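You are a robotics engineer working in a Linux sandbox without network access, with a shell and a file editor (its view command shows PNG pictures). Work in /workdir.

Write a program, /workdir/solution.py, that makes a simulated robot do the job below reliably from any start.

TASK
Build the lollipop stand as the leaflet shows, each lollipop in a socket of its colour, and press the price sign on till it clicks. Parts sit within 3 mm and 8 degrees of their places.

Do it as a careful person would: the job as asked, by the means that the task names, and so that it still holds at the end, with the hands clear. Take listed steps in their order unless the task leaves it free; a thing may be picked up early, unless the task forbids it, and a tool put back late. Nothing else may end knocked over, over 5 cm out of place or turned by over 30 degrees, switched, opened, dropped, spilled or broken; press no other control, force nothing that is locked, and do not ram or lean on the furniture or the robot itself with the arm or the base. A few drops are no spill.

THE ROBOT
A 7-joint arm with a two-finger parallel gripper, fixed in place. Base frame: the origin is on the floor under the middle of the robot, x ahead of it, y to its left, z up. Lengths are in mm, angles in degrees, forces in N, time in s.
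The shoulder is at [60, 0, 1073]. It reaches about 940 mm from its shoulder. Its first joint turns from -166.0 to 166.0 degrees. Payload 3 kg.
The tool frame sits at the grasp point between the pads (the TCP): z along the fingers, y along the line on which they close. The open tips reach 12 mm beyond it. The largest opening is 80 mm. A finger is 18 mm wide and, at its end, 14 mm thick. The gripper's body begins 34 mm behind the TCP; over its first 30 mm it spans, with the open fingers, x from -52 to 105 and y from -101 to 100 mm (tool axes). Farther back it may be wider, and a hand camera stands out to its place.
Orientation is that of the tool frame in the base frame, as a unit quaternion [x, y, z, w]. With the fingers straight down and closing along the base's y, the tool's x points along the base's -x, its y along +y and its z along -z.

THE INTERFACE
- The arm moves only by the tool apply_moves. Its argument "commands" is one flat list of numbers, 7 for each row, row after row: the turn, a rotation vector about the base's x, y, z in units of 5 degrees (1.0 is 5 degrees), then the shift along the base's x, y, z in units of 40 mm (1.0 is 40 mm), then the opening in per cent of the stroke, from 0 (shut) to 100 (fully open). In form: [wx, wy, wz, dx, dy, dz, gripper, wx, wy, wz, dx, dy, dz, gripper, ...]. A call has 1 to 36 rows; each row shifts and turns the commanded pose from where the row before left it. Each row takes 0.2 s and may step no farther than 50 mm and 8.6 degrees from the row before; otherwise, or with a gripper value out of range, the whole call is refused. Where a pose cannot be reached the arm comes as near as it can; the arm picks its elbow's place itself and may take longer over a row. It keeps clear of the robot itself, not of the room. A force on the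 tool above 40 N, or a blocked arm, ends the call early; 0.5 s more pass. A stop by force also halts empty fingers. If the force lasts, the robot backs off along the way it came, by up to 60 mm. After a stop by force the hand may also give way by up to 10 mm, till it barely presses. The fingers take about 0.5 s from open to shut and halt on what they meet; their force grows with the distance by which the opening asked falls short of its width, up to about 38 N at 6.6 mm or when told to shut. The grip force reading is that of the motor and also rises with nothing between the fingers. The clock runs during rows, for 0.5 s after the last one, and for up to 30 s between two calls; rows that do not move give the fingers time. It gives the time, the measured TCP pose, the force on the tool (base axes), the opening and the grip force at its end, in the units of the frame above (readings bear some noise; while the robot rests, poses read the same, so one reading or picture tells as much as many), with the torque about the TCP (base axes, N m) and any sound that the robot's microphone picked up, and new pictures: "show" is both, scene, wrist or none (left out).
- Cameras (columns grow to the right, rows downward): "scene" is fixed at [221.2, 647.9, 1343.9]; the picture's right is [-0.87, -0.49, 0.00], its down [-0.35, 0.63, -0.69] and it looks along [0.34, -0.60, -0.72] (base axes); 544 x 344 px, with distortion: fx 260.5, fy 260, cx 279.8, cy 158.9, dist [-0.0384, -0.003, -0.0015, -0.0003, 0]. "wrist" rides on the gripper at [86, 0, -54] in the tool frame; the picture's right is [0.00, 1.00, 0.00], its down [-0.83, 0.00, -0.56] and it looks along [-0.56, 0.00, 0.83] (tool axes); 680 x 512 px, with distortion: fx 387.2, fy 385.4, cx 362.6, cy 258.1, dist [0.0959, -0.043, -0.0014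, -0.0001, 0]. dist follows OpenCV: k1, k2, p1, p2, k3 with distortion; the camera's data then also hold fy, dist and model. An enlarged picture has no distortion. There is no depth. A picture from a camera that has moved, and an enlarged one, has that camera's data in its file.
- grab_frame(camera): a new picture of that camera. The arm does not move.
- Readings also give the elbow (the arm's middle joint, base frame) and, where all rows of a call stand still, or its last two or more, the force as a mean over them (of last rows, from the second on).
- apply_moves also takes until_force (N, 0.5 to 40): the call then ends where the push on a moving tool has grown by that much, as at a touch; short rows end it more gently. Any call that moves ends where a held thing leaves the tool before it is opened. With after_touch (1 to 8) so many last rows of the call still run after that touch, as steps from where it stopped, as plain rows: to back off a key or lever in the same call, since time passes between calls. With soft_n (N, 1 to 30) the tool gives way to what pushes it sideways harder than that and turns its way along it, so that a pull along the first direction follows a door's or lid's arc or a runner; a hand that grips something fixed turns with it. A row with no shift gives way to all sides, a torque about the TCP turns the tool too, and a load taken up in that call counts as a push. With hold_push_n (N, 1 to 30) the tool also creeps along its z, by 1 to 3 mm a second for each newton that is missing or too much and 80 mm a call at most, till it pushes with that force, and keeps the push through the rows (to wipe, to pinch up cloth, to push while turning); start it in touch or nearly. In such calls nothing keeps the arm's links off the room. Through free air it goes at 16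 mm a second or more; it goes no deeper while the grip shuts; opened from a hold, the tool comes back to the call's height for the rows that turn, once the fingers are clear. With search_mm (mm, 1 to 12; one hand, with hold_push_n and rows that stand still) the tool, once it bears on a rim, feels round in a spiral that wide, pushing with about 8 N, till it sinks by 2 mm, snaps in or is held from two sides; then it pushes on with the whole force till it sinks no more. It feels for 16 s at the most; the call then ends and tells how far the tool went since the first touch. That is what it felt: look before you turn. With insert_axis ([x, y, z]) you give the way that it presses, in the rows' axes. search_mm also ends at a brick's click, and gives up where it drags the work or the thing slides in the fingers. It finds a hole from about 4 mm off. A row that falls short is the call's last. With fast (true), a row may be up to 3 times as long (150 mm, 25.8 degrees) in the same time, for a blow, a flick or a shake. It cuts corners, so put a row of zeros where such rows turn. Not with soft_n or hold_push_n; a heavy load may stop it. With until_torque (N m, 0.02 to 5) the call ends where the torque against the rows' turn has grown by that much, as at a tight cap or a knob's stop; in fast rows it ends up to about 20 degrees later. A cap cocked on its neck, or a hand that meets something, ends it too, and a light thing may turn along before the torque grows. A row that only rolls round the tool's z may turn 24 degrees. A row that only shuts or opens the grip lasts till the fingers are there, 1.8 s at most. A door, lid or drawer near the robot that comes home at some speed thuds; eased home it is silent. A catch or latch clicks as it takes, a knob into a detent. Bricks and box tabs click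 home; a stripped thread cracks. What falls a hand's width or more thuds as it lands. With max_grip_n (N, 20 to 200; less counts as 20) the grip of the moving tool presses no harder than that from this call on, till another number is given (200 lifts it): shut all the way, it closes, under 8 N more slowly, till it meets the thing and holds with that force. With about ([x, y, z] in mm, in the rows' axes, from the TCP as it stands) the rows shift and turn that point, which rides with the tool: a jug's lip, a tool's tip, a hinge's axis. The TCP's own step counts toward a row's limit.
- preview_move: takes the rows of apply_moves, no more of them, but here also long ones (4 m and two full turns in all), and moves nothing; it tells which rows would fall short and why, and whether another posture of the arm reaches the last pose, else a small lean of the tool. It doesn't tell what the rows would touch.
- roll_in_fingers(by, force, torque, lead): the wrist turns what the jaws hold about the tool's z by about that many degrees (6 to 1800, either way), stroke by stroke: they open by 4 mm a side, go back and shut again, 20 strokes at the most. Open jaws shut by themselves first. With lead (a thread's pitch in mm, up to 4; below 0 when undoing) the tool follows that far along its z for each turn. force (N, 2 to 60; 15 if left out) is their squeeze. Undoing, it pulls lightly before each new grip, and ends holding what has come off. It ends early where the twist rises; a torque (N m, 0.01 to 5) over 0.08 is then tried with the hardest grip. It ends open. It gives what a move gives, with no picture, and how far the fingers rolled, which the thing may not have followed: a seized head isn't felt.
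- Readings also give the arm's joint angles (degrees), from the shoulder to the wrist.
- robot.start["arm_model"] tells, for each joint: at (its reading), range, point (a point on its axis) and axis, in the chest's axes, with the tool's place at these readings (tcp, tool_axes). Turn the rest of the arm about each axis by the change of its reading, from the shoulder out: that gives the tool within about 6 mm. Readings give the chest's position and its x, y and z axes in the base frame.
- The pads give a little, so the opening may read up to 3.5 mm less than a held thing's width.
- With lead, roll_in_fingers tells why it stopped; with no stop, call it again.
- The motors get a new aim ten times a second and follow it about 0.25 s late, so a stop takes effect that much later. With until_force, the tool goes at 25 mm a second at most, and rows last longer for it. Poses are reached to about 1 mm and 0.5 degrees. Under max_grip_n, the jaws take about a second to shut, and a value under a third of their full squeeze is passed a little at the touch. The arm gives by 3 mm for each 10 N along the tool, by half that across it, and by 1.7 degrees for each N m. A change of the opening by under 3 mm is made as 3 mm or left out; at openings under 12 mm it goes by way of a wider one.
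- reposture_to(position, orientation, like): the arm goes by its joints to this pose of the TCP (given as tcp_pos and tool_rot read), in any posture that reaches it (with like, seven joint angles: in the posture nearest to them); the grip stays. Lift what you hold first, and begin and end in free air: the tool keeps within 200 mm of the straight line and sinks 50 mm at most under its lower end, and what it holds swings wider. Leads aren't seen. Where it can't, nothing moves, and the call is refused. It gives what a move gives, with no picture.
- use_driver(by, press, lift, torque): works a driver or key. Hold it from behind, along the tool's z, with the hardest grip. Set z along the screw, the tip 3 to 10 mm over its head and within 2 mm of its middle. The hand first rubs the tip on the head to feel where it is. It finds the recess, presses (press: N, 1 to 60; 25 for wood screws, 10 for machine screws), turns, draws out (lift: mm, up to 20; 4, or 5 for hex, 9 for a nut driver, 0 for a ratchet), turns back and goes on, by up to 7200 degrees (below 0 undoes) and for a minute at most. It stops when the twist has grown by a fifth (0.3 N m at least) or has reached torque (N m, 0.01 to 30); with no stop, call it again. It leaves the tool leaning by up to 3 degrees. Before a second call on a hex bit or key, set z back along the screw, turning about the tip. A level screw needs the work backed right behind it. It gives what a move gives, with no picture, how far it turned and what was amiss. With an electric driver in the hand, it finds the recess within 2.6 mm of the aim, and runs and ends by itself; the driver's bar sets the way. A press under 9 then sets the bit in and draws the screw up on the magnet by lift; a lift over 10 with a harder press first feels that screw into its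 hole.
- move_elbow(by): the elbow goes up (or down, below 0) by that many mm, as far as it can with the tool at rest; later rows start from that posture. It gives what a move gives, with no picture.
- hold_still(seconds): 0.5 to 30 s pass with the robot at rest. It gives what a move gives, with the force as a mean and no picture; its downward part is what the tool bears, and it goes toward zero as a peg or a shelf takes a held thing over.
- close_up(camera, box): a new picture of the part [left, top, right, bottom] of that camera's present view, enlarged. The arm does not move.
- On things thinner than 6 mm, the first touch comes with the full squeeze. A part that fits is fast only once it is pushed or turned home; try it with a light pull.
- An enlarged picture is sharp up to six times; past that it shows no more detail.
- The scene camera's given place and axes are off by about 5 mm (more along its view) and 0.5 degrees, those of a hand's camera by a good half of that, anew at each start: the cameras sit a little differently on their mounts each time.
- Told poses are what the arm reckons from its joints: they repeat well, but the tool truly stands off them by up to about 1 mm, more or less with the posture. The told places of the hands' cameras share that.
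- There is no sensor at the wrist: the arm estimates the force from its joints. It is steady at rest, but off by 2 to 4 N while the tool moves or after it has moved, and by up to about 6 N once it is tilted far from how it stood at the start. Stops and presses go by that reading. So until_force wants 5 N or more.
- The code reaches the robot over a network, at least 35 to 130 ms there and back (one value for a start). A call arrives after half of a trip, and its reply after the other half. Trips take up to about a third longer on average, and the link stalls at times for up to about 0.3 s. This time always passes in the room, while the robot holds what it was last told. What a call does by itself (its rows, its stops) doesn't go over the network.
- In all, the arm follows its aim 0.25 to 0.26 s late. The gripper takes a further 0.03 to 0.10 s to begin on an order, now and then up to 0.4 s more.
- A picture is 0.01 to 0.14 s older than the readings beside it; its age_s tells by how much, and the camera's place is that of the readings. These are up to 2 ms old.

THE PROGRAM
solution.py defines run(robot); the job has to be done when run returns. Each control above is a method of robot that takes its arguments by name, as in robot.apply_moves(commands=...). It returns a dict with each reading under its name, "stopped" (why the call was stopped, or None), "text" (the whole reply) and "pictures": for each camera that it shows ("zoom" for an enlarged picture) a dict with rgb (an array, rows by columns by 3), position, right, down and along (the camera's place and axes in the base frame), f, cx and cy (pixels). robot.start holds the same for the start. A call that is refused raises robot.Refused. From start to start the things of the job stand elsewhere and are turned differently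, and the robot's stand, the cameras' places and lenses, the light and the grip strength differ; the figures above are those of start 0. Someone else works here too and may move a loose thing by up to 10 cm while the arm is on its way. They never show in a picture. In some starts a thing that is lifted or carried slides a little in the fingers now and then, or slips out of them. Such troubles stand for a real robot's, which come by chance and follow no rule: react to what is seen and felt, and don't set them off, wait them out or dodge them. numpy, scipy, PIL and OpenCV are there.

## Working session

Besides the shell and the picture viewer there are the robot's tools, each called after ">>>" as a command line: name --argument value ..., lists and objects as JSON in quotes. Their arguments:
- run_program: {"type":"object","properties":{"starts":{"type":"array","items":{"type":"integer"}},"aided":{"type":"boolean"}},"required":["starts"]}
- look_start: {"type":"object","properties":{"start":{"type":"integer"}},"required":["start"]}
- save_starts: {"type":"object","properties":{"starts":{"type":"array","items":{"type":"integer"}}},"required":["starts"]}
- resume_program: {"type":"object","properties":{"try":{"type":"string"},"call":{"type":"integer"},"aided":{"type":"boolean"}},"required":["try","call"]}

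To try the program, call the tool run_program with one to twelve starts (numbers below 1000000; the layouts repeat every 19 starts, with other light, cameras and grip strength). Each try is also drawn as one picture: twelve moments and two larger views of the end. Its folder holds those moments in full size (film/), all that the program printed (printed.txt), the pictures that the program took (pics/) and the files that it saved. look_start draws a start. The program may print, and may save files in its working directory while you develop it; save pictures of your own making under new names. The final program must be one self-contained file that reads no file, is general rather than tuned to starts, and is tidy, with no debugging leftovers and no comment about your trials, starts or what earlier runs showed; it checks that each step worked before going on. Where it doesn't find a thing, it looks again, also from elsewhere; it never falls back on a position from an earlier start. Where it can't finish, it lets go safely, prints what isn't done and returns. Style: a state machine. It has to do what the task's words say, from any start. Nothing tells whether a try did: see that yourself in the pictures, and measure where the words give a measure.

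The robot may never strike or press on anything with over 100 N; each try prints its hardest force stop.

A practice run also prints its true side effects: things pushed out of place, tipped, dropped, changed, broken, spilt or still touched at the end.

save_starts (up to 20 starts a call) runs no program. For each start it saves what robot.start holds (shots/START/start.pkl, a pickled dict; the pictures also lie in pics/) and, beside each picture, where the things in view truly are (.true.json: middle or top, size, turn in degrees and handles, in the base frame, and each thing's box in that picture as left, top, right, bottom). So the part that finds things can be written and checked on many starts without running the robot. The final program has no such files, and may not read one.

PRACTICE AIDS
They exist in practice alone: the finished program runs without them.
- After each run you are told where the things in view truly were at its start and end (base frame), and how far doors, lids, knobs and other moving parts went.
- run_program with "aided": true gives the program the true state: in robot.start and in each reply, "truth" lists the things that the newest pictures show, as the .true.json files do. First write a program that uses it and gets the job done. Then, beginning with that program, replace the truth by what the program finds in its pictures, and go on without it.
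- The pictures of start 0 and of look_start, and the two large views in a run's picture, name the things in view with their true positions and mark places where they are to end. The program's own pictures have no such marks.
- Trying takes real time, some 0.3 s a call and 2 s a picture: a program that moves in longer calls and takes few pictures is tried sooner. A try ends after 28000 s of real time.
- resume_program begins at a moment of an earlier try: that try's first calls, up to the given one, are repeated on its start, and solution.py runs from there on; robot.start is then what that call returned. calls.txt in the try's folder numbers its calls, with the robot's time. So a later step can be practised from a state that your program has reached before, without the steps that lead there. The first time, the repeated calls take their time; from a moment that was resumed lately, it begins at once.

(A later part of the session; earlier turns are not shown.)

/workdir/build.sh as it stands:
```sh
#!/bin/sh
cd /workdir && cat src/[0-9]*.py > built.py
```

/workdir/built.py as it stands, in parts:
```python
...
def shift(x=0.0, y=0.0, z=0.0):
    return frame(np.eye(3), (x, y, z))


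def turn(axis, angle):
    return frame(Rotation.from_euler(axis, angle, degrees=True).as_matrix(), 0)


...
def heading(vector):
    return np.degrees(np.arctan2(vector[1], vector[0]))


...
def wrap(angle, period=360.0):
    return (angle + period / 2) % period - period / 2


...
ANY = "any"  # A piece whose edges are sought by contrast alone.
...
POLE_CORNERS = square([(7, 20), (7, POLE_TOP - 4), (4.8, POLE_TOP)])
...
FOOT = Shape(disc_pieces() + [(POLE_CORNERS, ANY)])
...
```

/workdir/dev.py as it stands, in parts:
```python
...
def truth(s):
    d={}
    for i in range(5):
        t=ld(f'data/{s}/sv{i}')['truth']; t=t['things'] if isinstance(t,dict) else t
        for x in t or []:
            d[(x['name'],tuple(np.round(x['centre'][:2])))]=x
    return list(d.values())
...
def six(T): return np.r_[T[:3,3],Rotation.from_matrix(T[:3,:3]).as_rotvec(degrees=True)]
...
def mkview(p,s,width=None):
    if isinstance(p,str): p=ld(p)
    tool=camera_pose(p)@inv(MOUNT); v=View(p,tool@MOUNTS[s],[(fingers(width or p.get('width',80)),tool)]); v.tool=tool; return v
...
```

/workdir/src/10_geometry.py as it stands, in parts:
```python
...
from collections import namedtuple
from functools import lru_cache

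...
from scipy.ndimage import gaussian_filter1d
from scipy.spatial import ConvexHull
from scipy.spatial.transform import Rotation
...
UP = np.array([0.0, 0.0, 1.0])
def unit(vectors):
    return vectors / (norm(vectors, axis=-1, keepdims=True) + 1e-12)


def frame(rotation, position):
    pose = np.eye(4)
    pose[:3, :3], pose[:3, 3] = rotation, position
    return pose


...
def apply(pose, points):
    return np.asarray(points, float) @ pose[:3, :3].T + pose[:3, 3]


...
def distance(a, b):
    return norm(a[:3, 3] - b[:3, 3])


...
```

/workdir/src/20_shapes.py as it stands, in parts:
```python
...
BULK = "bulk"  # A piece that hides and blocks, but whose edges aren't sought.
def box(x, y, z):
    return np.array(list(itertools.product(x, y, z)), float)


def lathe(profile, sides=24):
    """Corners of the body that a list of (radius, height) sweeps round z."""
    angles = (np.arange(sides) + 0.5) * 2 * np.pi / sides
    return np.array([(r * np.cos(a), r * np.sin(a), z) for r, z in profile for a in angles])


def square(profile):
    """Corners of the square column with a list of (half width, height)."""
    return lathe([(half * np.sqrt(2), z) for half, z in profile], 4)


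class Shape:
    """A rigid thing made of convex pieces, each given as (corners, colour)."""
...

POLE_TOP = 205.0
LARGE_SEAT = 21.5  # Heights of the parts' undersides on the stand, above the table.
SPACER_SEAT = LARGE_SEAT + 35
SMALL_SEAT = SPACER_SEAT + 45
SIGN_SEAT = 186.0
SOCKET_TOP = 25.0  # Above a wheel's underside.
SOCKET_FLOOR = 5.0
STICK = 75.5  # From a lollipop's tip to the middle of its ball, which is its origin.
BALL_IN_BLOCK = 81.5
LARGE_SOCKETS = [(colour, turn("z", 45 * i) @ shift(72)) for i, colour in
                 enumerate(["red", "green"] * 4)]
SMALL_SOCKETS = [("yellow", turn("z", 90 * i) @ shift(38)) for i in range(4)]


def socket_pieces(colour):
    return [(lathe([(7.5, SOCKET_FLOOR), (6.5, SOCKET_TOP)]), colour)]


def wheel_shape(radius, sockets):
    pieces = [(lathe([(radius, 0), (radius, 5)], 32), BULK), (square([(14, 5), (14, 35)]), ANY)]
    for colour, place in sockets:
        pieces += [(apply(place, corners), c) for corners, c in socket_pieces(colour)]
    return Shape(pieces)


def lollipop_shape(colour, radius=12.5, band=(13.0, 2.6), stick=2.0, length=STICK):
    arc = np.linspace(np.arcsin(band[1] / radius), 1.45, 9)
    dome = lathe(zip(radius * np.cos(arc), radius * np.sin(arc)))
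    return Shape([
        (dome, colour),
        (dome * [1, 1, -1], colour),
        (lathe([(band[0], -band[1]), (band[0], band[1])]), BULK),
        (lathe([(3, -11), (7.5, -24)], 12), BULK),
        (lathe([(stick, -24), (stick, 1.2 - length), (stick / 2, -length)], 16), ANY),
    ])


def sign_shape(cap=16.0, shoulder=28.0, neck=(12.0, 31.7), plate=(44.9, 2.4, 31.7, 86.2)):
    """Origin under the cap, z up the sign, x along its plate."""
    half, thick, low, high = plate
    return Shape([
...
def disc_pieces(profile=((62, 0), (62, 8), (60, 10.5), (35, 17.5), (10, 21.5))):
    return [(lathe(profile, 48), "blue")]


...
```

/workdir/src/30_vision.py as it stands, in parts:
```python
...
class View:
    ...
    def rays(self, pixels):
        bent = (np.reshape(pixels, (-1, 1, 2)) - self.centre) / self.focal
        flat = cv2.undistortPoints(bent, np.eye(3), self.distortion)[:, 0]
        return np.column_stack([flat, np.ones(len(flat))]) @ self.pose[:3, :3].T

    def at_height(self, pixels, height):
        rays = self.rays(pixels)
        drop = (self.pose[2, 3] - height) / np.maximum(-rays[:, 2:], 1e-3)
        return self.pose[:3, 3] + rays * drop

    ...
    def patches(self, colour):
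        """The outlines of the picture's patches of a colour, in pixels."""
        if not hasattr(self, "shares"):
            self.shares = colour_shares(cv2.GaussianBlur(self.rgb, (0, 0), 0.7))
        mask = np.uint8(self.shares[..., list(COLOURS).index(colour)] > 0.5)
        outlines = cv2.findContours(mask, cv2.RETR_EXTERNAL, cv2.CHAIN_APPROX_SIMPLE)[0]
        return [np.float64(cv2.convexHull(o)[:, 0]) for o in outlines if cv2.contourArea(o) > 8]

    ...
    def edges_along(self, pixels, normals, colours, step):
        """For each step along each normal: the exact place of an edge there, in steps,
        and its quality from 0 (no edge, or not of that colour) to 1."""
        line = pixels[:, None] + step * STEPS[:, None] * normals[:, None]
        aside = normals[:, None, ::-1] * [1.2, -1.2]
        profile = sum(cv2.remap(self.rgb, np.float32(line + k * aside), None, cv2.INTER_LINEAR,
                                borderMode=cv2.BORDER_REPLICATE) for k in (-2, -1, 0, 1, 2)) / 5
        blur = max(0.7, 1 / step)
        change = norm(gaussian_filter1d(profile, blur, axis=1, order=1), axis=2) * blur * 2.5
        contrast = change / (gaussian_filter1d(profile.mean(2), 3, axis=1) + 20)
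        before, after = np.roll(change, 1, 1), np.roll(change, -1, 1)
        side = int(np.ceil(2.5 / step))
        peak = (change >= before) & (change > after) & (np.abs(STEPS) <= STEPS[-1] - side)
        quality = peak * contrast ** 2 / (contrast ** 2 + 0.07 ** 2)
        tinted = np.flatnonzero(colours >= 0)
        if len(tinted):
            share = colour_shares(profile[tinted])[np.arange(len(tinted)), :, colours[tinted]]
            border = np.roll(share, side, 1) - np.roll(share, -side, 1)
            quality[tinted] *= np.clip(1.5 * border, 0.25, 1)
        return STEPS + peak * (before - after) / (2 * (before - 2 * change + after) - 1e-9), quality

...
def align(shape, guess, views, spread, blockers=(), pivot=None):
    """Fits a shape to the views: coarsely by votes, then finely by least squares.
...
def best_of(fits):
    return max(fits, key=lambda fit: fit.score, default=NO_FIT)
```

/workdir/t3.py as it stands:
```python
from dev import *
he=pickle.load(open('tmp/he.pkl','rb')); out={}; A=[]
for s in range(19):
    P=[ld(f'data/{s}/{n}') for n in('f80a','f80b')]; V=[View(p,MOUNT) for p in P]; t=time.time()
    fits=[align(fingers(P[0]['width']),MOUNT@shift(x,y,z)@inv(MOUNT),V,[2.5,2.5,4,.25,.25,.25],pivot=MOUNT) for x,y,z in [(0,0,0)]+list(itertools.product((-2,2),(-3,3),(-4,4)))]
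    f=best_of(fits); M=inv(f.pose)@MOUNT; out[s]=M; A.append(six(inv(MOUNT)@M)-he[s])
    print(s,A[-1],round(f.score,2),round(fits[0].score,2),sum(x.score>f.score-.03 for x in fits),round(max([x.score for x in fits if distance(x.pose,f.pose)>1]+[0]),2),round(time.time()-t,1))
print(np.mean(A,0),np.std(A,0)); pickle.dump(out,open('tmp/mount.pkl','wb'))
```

View /workdir/tmp/a.png

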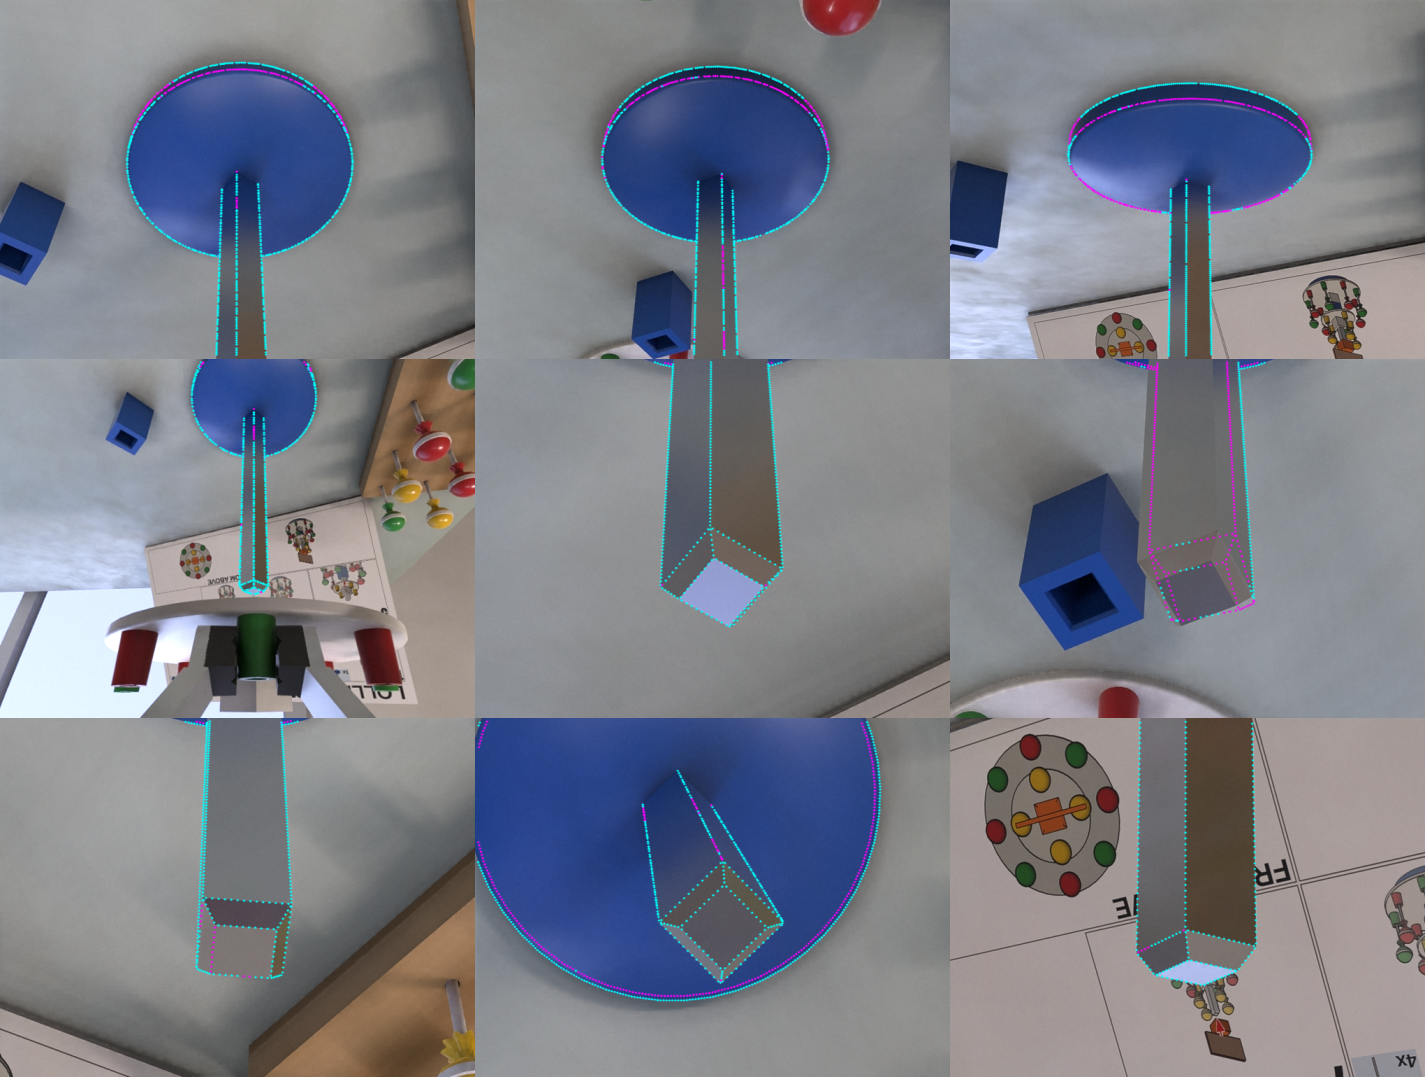

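```bash
cd /workdir && python - <<'E'
s=open('src/30_vision.py').read()
s=s.replace("        quality = peak * contrast ** 2 / (contrast ** 2 + 0.07 ** 2)\n","""        grain = np.clip(2.5 * np.median(contrast), 0.015, 0.06)
        quality = peak * (0.7 * contrast ** 2 / (contrast ** 2 + grain ** 2)
                          + 0.3 * np.minimum(contrast / 0.15, 1))
""")
open('src/30_vision.py','w').write(s)
E
./build.sh; cat > t6.py <<'E'
from dev import *
V=[mkview(f'runs/006_start2/{n}',2) for n in('base0','base1','base2','top3')]+[mkview('runs/008_start2/L_h',2)]
P=shift(630.3,333.2,740)@turn('z',-5)
def cost(D):
    sh=Shape(disc_pieces(((62,0),(62,D[0]),(58,D[1]),(40,D[2]),(10,21.5)))+[(POLE_CORNERS,ANY)]); F=[align(sh,P,[v],[1,1,.5,.05,.05,.3]) for v in V]
    return np.mean([f.score for f in F]),sh,F
D=np.array([10,13,18.])
for it in range(2):
  for k in (0,1,2):
    vals=D[k]+np.array([-3,-2,-1,-.5,0,.5,1,2,3])*(1 if it==0 else .3)
    c=[cost(np.where(np.arange(3)==k,x,D))[0] for x in vals]; D[k]=vals[np.argmax(c)]
  sc,sh,F=cost(D); print(D,sc,[f.pose[:3,3] for f in F])
for i in range(5):
    v=mkview(f'runs/006_start2/top{i}',2); fs=[align(FOOT,P@turn('z',a+7),[v],[1.5,1.5,1,.05,.05,8]) for a in range(0,90,15)]; f=best_of(fs); print(six(f.pose),[(round(float(wrap(heading(x.pose[:,0]),90)),1),round(float(x.score),2)) for x in fs])
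E
python t6.py; python t3.py | tail -8
```

```text
[10. 12. 16.] 0.8034036853060872 [array([630.43, 333.32, 738.92]), array([630.8 , 333.05, 738.35]), array([630.53, 333.82, 739.8 ]), array([630.28, 332.92, 739.76]), array([630.2 , 332.74, 740.78])]
[10. 12. 16.] 0.8034036853060872 [array([630.43, 333.32, 738.92]), array([630.8 , 333.05, 738.35]), array([630.53, 333.82, 739.8 ]), array([630.28, 332.92, 739.76]), array([630.2 , 332.74, 740.78])]
[629.93 333.11 741.12   0.03  -0.04  -4.9 ] [(-4.9, 0.94), (18.5, 0.41), (-4.9, 0.96), (42.8, 0.36), (-5.0, 0.93), (-4.9, 0.95)]
[630.07 333.56 741.01   0.04  -0.05  -4.78] [(-15.6, 0.37), (-4.8, 0.86), (-40.5, 0.26), (-40.2, 0.36), (-30.6, 0.22), (-18.1, 0.38)]
[630.3  333.09 741.18   0.08  -0.04  -5.  ] [(-5.0, 0.92), (-5.0, 0.83), (-4.9, 0.85), (-5.0, 0.91), (-5.0, 0.87), (-4.4, 0.82)]
[630.37 332.96 741.72   0.01  -0.04  -4.84] [(-4.9, 0.53), (-4.8, 0.54), (-37.0, 0.24), (-32.7, 0.27), (-8.2, 0.37), (-6.8, 0.39)]
[629.32 333.1  740.34   0.02   0.01  -4.92] [(-4.9, 0.97), (21.6, 0.4), (21.2, 0.39), (-5.0, 0.97), (-4.9, 0.97), (-4.9, 0.97)]
12 [-0.23 -0.05 -0.29  0.02 -0.05  0.03] 0.79 0.79 9 0 0.6
13 [ 0.33 -0.06  0.27  0.09 -0.1   0.03] 0.77 0.77 9 0 0.6
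14 [-0.23  0.34  0.38  0.1  -0.04 -0.01] 0.74 0.74 8 0.49 0.6
15 [-0.61 -0.31 -0.14 -0.05  0.01  0.06] 0.76 0.76 8 0.49 0.6
16 [-0.42  1.05 -0.22  0.2  -0.16  0.13] 0.75 0.75 6 0.45 0.6
17 [-0.35  0.29  0.04  0.25 -0.12  0.06] 0.8 0.8 9 0 0.4
18 [-0.24 -0.53  0.32  0.03 -0.03  0.01] 0.79 0.78 9 0 0.4
[-0.24 -0.3  -0.27  0.04 -0.05  0.02] [0.46 0.69 0.59 0.12 0.11 0.08]
```

```bash
cd /workdir && python - <<'E'
s=open('src/20_shapes.py').read()
a=s.index('POLE_TOP = 205.0')
s=s[:a]+'''POLE_TOP = 205.0
LARGE_SEAT = 21.5  # Heights of the parts' undersides on the stand, above the table.
SPACER_SEAT = LARGE_SEAT + 35
SMALL_SEAT = SPACER_SEAT + 45
SIGN_SEAT = 186.0
SIGN_HEIGHT = 86.2
SOCKET_FLOOR, SOCKET_TOP = 5.0, 25.0  # Above a wheel's underside.
BALL_RADIUS = 12.5
STICK = 75.5  # From a lollipop's tip to the middle of its ball, which is its origin.
BALL_IN_BLOCK = 81.5
LARGE_SOCKETS = [(colour, turn("z", 45 * i) @ shift(72))
                 for i, colour in enumerate(["red", "green"] * 4)]
SMALL_SOCKETS = [("yellow", turn("z", 90 * i) @ shift(38)) for i in range(4)]
SIGN_LYING = shift(-15, 0, 21.9) @ turn("z", 90) @ turn("x", 103.2)  # Plate towards +x.


def foot_shape(pole):
    disc = lathe([(62, 0), (62, 10), (58, 12), (40, 16), (10, LARGE_SEAT)], 48)
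    return Shape([(disc, "blue"), (square([(7, 20), (7, POLE_TOP - 4), (4.8, POLE_TOP)]), pole)])


def wheel_shape(radius, sockets):
    socket = lathe([(7.5, SOCKET_FLOOR), (6.5, SOCKET_TOP)])
    return Shape([(lathe([(radius, 0), (radius, 5)], 32), BULK), (square([(14, 5), (14, 35)]), ANY)]
                 + [(apply(place, socket), colour) for colour, place in sockets])


def lollipop_shape(colour, rest):
    """The ball's upper half in its colour; `rest` tells how the other edges are sought."""
    arc = np.linspace(0.21, 1.45, 9)
    dome = lathe(zip(BALL_RADIUS * np.cos(arc), BALL_RADIUS * np.sin(arc)))
    return Shape([
        (dome, colour),
        (dome * [1, 1, -1], BULK if rest == BULK else colour),
        (lathe([(13, -2.6), (13, 2.6)]), BULK),  # The wrapper's band and frill.
        (lathe([(3, -11), (7.5, -24)], 12), BULK),
        (lathe([(2, -24), (2, 1.2 - STICK), (1, -STICK)], 16), rest),
    ])


def sign_shape():
    """Origin under the cap, z up the sign, x along its plate."""
    return Shape([(square([(16, 0), (16, 28), (12, 31.7)]), "orange"),
                  (box((-44.9, 44.9), (-2.4, 2.4), (31.7, SIGN_HEIGHT)), ANY)])


@lru_cache(maxsize=64)
def fingers(width):
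    """Both fingers at an opening, in the tool frame."""
    across, along = (-8.8, 8.8), (-5.73, 9.39)
    beam = np.vstack([box(across, (7.8, 14.25), along[:1]), box((-10.5, 10.5), (22, 36), (-36,))])
    finger = [(box(across, (0, 9.43), along), ANY), (box(across, (9.43, 14.25), along), ANY),
              (beam, BULK)]
    return Shape([((corners + [0, width / 2, 0]) * [1, side, 1], colour)
                  for corners, colour in finger for side in (1, -1)])

'''
open('src/20_shapes.py','w').write(s)
E
cat > src/40_kinds.py <<'E'

# ---------------------------------------------------------------------------- the kit

def hand(direction, tilt):
    """Fingers down, then tilted towards a heading; the camera is on the side behind."""
    return turn("z", direction) @ turn("y", 180 - tilt)


def foot_guesses(view, table):
    return [shift(x, y, table) for x, y, _ in view.spots("blue", table + 12, 100, 150)]


def block_guesses(view, table):
    guesses = []
    for outline in view.patches("wood"):
        corners = view.at_height(outline, table + 24)[:, :2]
        (x, y), (width, length), angle = cv2.minAreaRect(np.float32(corners))
        if 110 < min(width, length) < 190 and 170 < max(width, length) < 270:
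            guesses.append(shift(x, y, table) @ turn("z", angle + 90 * (width > length)))
    return guesses


def wheel_guesses(sockets, view, height):
    """Poses that put two neighbouring sockets on spots, and most of the others too."""
    spots = {colour: view.spots(colour, height + 17, 8, 28)[:, :2] for colour, _ in sockets}
    (first, first_place), (second, second_place) = sockets[:2]
    side = (second_place - first_place)[:2, 3]
    rated = []
    for a, b in itertools.product(spots[first], spots[second]):
        if abs(norm(b - a) - norm(side)) < 9:
            pose = shift(*a, height) @ turn("z", heading(b - a) - heading(side)) @ inv(first_place)
            misses = [norm(spots[c] - (pose @ place)[:2, 3], axis=1).min() for c, place in sockets]
            rated.append((np.minimum(misses, 20).mean(), pose))
    return [pose for miss, pose in sorted(rated, key=lambda r: r[0])[:3] if miss < 14]


def spacer_guesses(view, table):
    spots = view.spots("blue", table + 20, 24, 66)
    standing = [turn("z", yaw) for yaw in (0, 30, 60)]
    lying = [turn("z", yaw) @ shift(-22.5, 0, 14) @ turn("y", 90) for yaw in range(0, 180, 30)]
    return [shift(x, y, table) @ rest for x, y, _ in spots for rest in standing + lying]


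def sign_guesses(view, table):
    return [shift(x, y, table) @ turn("z", yaw) @ SIGN_LYING
            for x, y, _ in view.spots("orange", table + 20, 22, 62) for yaw in range(0, 360, 24)]


def lying_lollipop_guesses(colour, view, height):
    return [shift(x, y, height + 13) @ turn("z", yaw) @ turn("y", 81.5)
            for x, y, _ in view.spots(colour, height + 13, 14, 38) for yaw in range(0, 360, 20)]


def wheel_grasps(sockets, tilts, skews):
    """By a socket, with the fingers pointing at the hub."""
    return [place @ shift(z=22.5) @ hand(180 + skew, tilt)
            for _, place in sockets for tilt in tilts for skew in skews]


def top_grasps(height, tilts, step):
    return [shift(z=height) @ hand(direction, tilt)
            for tilt in tilts for direction in range(0, 360, step)]


def sign_grasps(tilts):
    """By the sides of the cap, from either face."""
    return [turn("z", face) @ shift(0, 4, 18) @ hand(-90, tilt) @ turn("z", roll)
            for face in (0, 180) for tilt in tilts for roll in (0, 180)]


# shape: all its edges; outline: those that can be told from afar; width and opening: of the
# fingers on it and beside it; grasps: tool poses in its frame, in tiers of falling preference;
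# turns: the moves that leave it looking the same.
Kind = namedtuple("Kind", "name shape outline guesses width opening grasps turns",
                  defaults=(None,) * 4)
QUARTERS = [turn("z", angle) for angle in range(0, 360, 90)]
SPACER_FLIP = shift(z=45) @ turn("y", 180)


def wheel_kind(name, radius, sockets, tilts):
    shape = wheel_shape(radius, sockets)
    grasps = [wheel_grasps(sockets, tilts, (0,)), wheel_grasps(sockets, tilts, (-25, 25))]
    return Kind(name, shape, shape, partial(wheel_guesses, sockets), 14, 34, grasps, QUARTERS)


def lollipop_kind(colour):
    tiers = [(0,), (-12, 12), (-25, 25), (-40, 40), (-50, 50), (-62, 62)]
    return Kind(colour + " lollipop", lollipop_shape(colour, ANY), lollipop_shape(colour, BULK),
                partial(lying_lollipop_guesses, colour), 25, 36,
                [top_grasps(0, tilts, 15) for tilts in tiers],
                [turn("z", angle) for angle in range(0, 360, 15)])


def spacer_kind():
    shape = Shape([(square([(14, 0), (14, 45)]), "blue")])
    tiers = [(48, (0,)), (46, (-15, 15)), (43, (-30, 30)), (41, (-42, 42)), (38, (-55, 55))]
    grasps = [[flip @ grasp for grasp in top_grasps(height, tilts, 90)
               for flip in (np.eye(4), SPACER_FLIP)] for height, tilts in tiers]
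    return Kind("spacer", shape, shape, spacer_guesses, 28, 46, grasps, QUARTERS)


def plain_kind(name, shape, *rest):
    return Kind(name, shape, shape, *rest)


FOOT = Kind("foot", foot_shape(ANY), foot_shape(BULK), foot_guesses, 14, 36,
            [top_grasps(POLE_TOP - 16, tilts, 90) for tilts in ((0,), (-12, 12), (-25, 25))])
BLOCK = plain_kind("block", Shape([(box((-72, 72), (-108, 108), (0, 24)), "wood")]), block_guesses)
LARGE_WHEEL = wheel_kind("large wheel", 82, LARGE_SOCKETS, (12, 22, 30))
SMALL_WHEEL = wheel_kind("small wheel", 48, SMALL_SOCKETS, (33,))
SPACER = spacer_kind()
SIGN = plain_kind("price sign", sign_shape(), sign_guesses, 32, 50,
                  [sign_grasps((70, 60)), sign_grasps((78, 54))], QUARTERS)
LOLLIPOPS = {colour: lollipop_kind(colour) for colour in ("red", "green", "yellow")}

E
cat > src/45_scene.py <<'E'

# ---------------------------------------------------------------------------- the scene

FOUND = 0.55  # The least score of a fit that is believed.
SHOULDER = np.array([60.0, 0.0, 0.0])  # On the floor under the shoulder.


def flat(slide, spin):
    """The spread of a thing that may have slid and spun on its support."""
    return (slide, slide, 0.7, 0.2, 0.2, spin)


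def bearing(point):
    return heading(point - SHOULDER)


def span(point):
    return norm((point - SHOULDER)[:2])


class Thing:
    def __init__(self, kind, pose):
        self.kind, self.pose = kind, pose
        self.mounted = False

    @property
    def middle(self):
        return apply(self.pose, self.kind.shape.middle)

    @property
    def cloud(self):
        return apply(self.pose, self.kind.shape.cloud)


def triangulate(first, second):
    """The places of the corner features that two views share."""
    sift = cv2.SIFT_create(3000, contrastThreshold=0.012)
    (keys_a, marks_a), (keys_b, marks_b) = (
        sift.detectAndCompute(np.uint8(view.rgb.mean(2)), None) for view in (first, second))
    pairs = cv2.BFMatcher().knnMatch(marks_a, marks_b, 2) if min(len(keys_a), len(keys_b)) > 2 else []
    matches = [best for best, next_best in pairs if best.distance < 0.85 * next_best.distance]
    if not matches:
        return np.zeros((0, 3))
    rays_a = unit(first.rays([keys_a[match.queryIdx].pt for match in matches]))
    rays_b = unit(second.rays([keys_b[match.trainIdx].pt for match in matches]))
    baseline = (second.pose - first.pose)[:3, 3]
    normals = np.cross(rays_a, rays_b)
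    ranges = (np.cross(baseline, rays_b) * normals).sum(1) / (np.square(normals).sum(1) + 1e-12)
    sound = (np.abs(unit(normals) @ baseline) < 3) & (ranges > 200)
    return (first.pose[:3, 3] + ranges[:, None] * rays_a)[sound]


def board_through(points, table):
    """A grid of points over the steep board that most of the points lie on, if there is one."""
    if len(points) < 40:
        return None
    triples = points[np.random.default_rng(0).integers(len(points), size=(500, 3))]
    normals = unit(np.cross(triples[:, 1] - triples[:, 0], triples[:, 2] - triples[:, 0]))
    steep = norm(normals[:, :2], axis=1) > 0.7
    on_plane = (np.abs((points - triples[:, :1]) @ normals[..., None])[..., 0] < 4) & steep[:, None]
    points = points[on_plane[on_plane.sum(1).argmax()]]
    if len(points) < 40:
        return None
    middle = points.mean(0)
    normal = np.linalg.svd(points - middle, full_matrices=False)[2][2]
    across = unit(np.cross(UP, normal))
    slope = unit(UP - normal * normal[2])
    sideways = np.sort((points - middle) @ across)
    sideways = max(np.split(sideways, np.flatnonzero(np.diff(sideways) > 90) + 1), key=len)
    columns = np.arange(sideways[0] - 45, sideways[-1] + 45, 12)
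    rows = np.arange(table - middle[2], points[:, 2].max() + 30 - middle[2], 10) / slope[2]
    return (middle + columns[:, None, None] * across + rows[:, None] * slope).reshape(-1, 3)


class Scene:
    """What is known of the table and the things on it."""

    def __init__(self):
        self.table = None
        self.things = []
        self.clutter = np.zeros((0, 3))  # Points on the leaflet and on whatever else stands near.
        self.ground = None  # A polygon that is known to lie on the table.

    def one(self, kind):
        return next((thing for thing in self.things if thing.kind is kind), None)

    def loose(self, kind):
        return [thing for thing in self.things if thing.kind is kind and not thing.mounted]

    def blockers(self, *apart):
        return [(thing.kind.shape, thing.pose) for thing in self.things if thing not in apart]

    def obstacles(self, *apart):
        return np.vstack([self.clutter] + [t.cloud for t in self.things if t not in apart])

    def measure_table(self, views):
        """The table's height, from the one at which the views agree on the foot's disc."""
        fits = [align(FOOT.outline, shift(x, y, height), views, (8, 8, 14, 0.1, 0.1, 0.1))
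                for height in range(500, 1000, 25) for view in views
                for x, y, _ in view.spots("blue", height + 12, 118, 132)]
        fit = best_of([fit for fit in fits if fit.seen > 80])
        if fit.score > FOUND:
            self.table = fit.pose[2, 3]

    def search(self, kind, views, height, shape=None, apart=()):
        """The best fit of a kind of thing that rests at a height anywhere in the views."""
        shape = shape or kind.outline
        blockers = self.blockers(*apart)
        fits = []
        for view in views:
            for guess in kind.guesses(view, height):
                if span(guess[:3, 3]) < 1100:
                    fits.append(align(shape, guess, [view], flat(5, 10), blockers))
        likeliest = sorted((f for f in fits if f.seen > 25), key=lambda fit: -fit.score)[:6]
        return best_of([align(shape, fit.pose, views, flat(2, 3), blockers) for fit in likeliest])

    def find(self, kind, views):
        """Looks for the one loose thing of a kind; tells whether it was found."""
        thing = self.one(kind)
        fit = self.search(kind, views, self.table, apart=[thing])
        if fit.score < FOUND:
            return False
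        if thing:
            thing.pose = fit.pose
        else:
            self.things.append(Thing(kind, fit.pose))
        return True

    def find_lollipops(self, views):
        """Replaces the known loose lollipops by those that the views show in the block."""
        block = self.one(BLOCK).pose
        for colour, kind in LOLLIPOPS.items():
            self.things = [t for t in self.things if t.kind is not kind or t.mounted]
            for view in views:
                for x, y, _ in view.spots(colour, self.table + BALL_IN_BLOCK + 3, 13, 38):
                    guess = shift(x, y, self.table + BALL_IN_BLOCK)
                    in_block = (np.abs((inv(block) @ guess)[:2, 3]) < (68, 104)).all()
                    if in_block and all(distance(guess, t.pose) > 20 for t in self.things):
                        fit = align(kind.outline, guess, views, flat(4, 0.1), self.blockers())
                        if fit.score > FOUND:
                            self.things.append(Thing(kind, fit.pose))

    def find_clutter(self, pairs):
        """Maps the leaflet and other things that rise from the table; tells whether the
        leaflet was among them."""
        points = np.vstack([triangulate(*pair) for pair in pairs])
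        points = points[np.abs(points[:, 2] - self.table - 215) < 200]
        points = points[cKDTree(self.obstacles()).query(points)[0] > 30]
        near = norm(points[:, :2] - self.one(FOOT).pose[:2, 3], axis=1) < 650
        board = board_through(points[near], self.table)
        if board is None:
            return False
        crowded = cKDTree(points).query_ball_point(points, 30, return_length=True) > 4
        self.clutter = np.vstack([board, points[crowded]])
        return True

    def mark_ground(self):
        """The table reaches at least as far as the things on it."""
        points = self.obstacles()
        self.ground = cv2.convexHull(np.float32(points[points[:, 2] < self.table + 8, :2]))

E
sed -i 's/from functools import lru_cache/from functools import lru_cache, partial/; s/import ConvexHull/import ConvexHull, cKDTree/' src/10_geometry.py
./build.sh; cat > t7.py <<'E'
from dev import *
import sys
NM={'lollipop stand foot':FOOT,'large socket wheel':LARGE_WHEEL,'small socket wheel':SMALL_WHEEL,'square spacer':SPACER}
ims=[]
for s in map(int,sys.argv[1:]):
    t0=time.time(); V=[mkview(f'data/{s}/sv{i}',s) for i in range(5)]; L=[mkview(f'data/{s}/lf{i}',s) for i in(0,1)]
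    sc=Scene(); sc.measure_table(V); t1=time.time(); line=f'{s} table {sc.table:.1f}'; T={NM[t['name']].name:t for t in truth(s) if t['name'] in NM}
    for k in(FOOT,BLOCK,LARGE_WHEEL,SMALL_WHEEL,SPACER,SIGN):
        f=sc.search(k,V,sc.table); line+=f' | {k.name[:5]} {f.score:.2f}'
        if f.score>FOUND:
            sc.things.append(Thing(k,f.pose))
            if k.name in T: line+=' e%.1f'%norm(sc.things[-1].middle[:2]-T[k.name]['centre'][:2])+('' if k is FOOT else '/%.0f'%wrap(heading(f.pose[:,0])-T[k.name]['yaw'],90))
        if k is BLOCK and f.score>FOUND: sc.find_lollipops(V)
    t2=time.time(); ok=sc.find_clutter([L]+list(zip(V,V[1:]))); sc.mark_ground()
    print(line,[len(sc.loose(k)) for k in LOLLIPOPS.values()],ok,len(sc.clutter),'t %.1f %.1f %.1f'%(t1-t0,t2-t1,time.time()-t2),flush=True)
    sc.one(FOOT).pose=sc.one(FOOT).pose@turn('z',T['foot']['yaw'])
    pickle.dump((sc.table,[(t.kind.name,t.pose) for t in sc.things],sc.clutter,sc.ground),open(f'tmp/scene{s}.pkl','wb'))
E
(python t7.py 0 1 2 3 4 5 6 7 8 9 > tmp/o1 2>&1 &  python t7.py 10 11 12 13 14 15 16 17 18 > tmp/o2 2>&1; wait); cat tmp/o1 tmp/o2
```

```text
0 table 738.2 | foot 0.90 e1.6 | block 0.70 | large 0.71 e1.2/-0 | small 0.64 e0.6/1 | space 0.79 e0.1/-1 | price 0.64 [4, 4, 4] True 1743 t 0.9 9.7 1.7
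1 table 740.6 | foot 0.85 e0.9 | block 0.75 | large 0.73 e1.7/0 | small 0.68 e1.5/-0 | space 0.65 e0.4/-1 | price 0.66 [4, 4, 4] True 1605 t 0.9 7.8 1.2
2 table 740.8 | foot 0.89 e1.8 | block 0.75 | large 0.82 e0.3/-0 | small 0.79 e0.6/-0 | space 0.89 e0.7/-0 | price 0.79 [4, 4, 4] True 1620 t 1.5 10.9 1.7
3 table 743.7 | foot 0.82 e2.2 | block 0.77 | large 0.73 e3.4/-1 | small 0.70 e4.2/-1 | space 0.68 e3.1/-0 | price 0.77 [4, 4, 4] True 1621 t 1.2 12.3 1.6
4 table 739.5 | foot 0.81 e0.8 | block 0.80 | large 0.73 e1.6/1 | small 0.64 e1.1/-0 | space 0.81 e1.1/-0 | price 0.65 [4, 4, 4] True 1524 t 1.4 12.7 1.8
5 table 739.1 | foot 0.92 e2.4 | block 0.78 | large 0.76 e3.3/-0 | small 0.77 e2.3/1 | space 0.83 e2.1/-1 | price 0.65 [4, 4, 4] True 1575 t 1.0 7.5 1.5
6 table 738.7 | foot 0.89 e0.3 | block 0.69 | large 0.77 e1.9/-0 | small 0.72 e1.4/-0 | space 0.86 e1.4/0 | price 0.70 [4, 4, 4] True 1564 t 1.2 8.5 1.8
7 table 740.7 | foot 0.92 e2.5 | block 0.78 | large 0.85 e4.3/-0 | small 0.81 e3.3/-0 | space 0.90 e3.3/-0 | price 0.74 [4, 4, 4] True 1389 t 1.4 9.2 1.3
8 table 739.6 | foot 0.92 e2.2 | block 0.75 | large 0.78 e2.1/0 | small 0.77 e1.4/-0 | space 0.84 e1.0/0 | price 0.64 [4, 4, 4] True 1643 t 1.4 8.6 1.2
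9 table 743.1 | foot 0.73 e5.1 | block 0.64 | large 0.66 e6.6/-0 | small 0.68 e5.7/-0 | space 0.63 e6.6/2 | price 0.65 [4, 4, 4] True 1502 t 1.3 9.3 0.9
10 table 741.3 | foot 0.86 e2.8 | block 0.00 | large 0.76 e5.5/-0 | small 0.73 e3.8/-0 | space 0.86 e4.8/-0 | price 0.61 [0, 0, 0] True 1451 t 1.5 6.6 1.6
11 table 738.4 | foot 0.88 e2.2 | block 0.74 | large 0.81 e2.2/-0 | small 0.80 e2.1/-0 | space 0.83 e1.9/-1 | price 0.75 [4, 4, 4] True 1508 t 1.8 8.0 0.9
12 table 739.3 | foot 0.90 e1.1 | block 0.55 | large 0.78 e1.5/0 | small 0.72 e1.1/-0 | space 0.87 e0.9/1 | price 0.66 [4, 4, 4] True 1607 t 1.0 8.1 1.9
13 table 739.1 | foot 0.91 e0.9 | block 0.70 | large 0.76 e1.8/0 | small 0.75 e2.3/-0 | space 0.84 e1.7/-2 | price 0.60 [4, 4, 4] True 1498 t 1.5 8.4 1.7
14 table 741.5 | foot 0.81 e1.9 | block 0.75 | large 0.67 e3.6/0 | small 0.70 e2.6/-1 | space 0.73 e2.0/-1 | price 0.73 [4, 4, 4] True 1793 t 1.9 19.4 1.7
15 table 739.4 | foot 0.93 e1.8 | block 0.68 | large 0.75 e0.6/-1 | small 0.68 e0.6/-0 | space 0.89 e0.4/0 | price 0.77 [4, 4, 4] True 1583 t 1.3 11.4 1.2
16 table 739.8 | foot 0.89 e2.0 | block 0.71 | large 0.78 e4.2/0 | small 0.79 e3.5/0 | space 0.86 e3.2/1 | price 0.67 [4, 4, 4] True 1479 t 1.0 7.5 1.5
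17 table 743.8 | foot 0.80 e3.6 | block 0.77 | large 0.75 e6.4/1 | small 0.78 e5.0/-0 | space 0.78 e5.4/-1 | price 0.70 [4, 4, 4] True 1433 t 1.2 7.0 1.9
18 table 739.8 | foot 0.91 e0.3 | block 0.84 | large 0.80 e2.7/-0 | small 0.79 e2.4/-0 | space 0.84 e2.2/-0 | price 0.69 [4, 4, 4] True 1477 t 1.2 7.0 1.1
```

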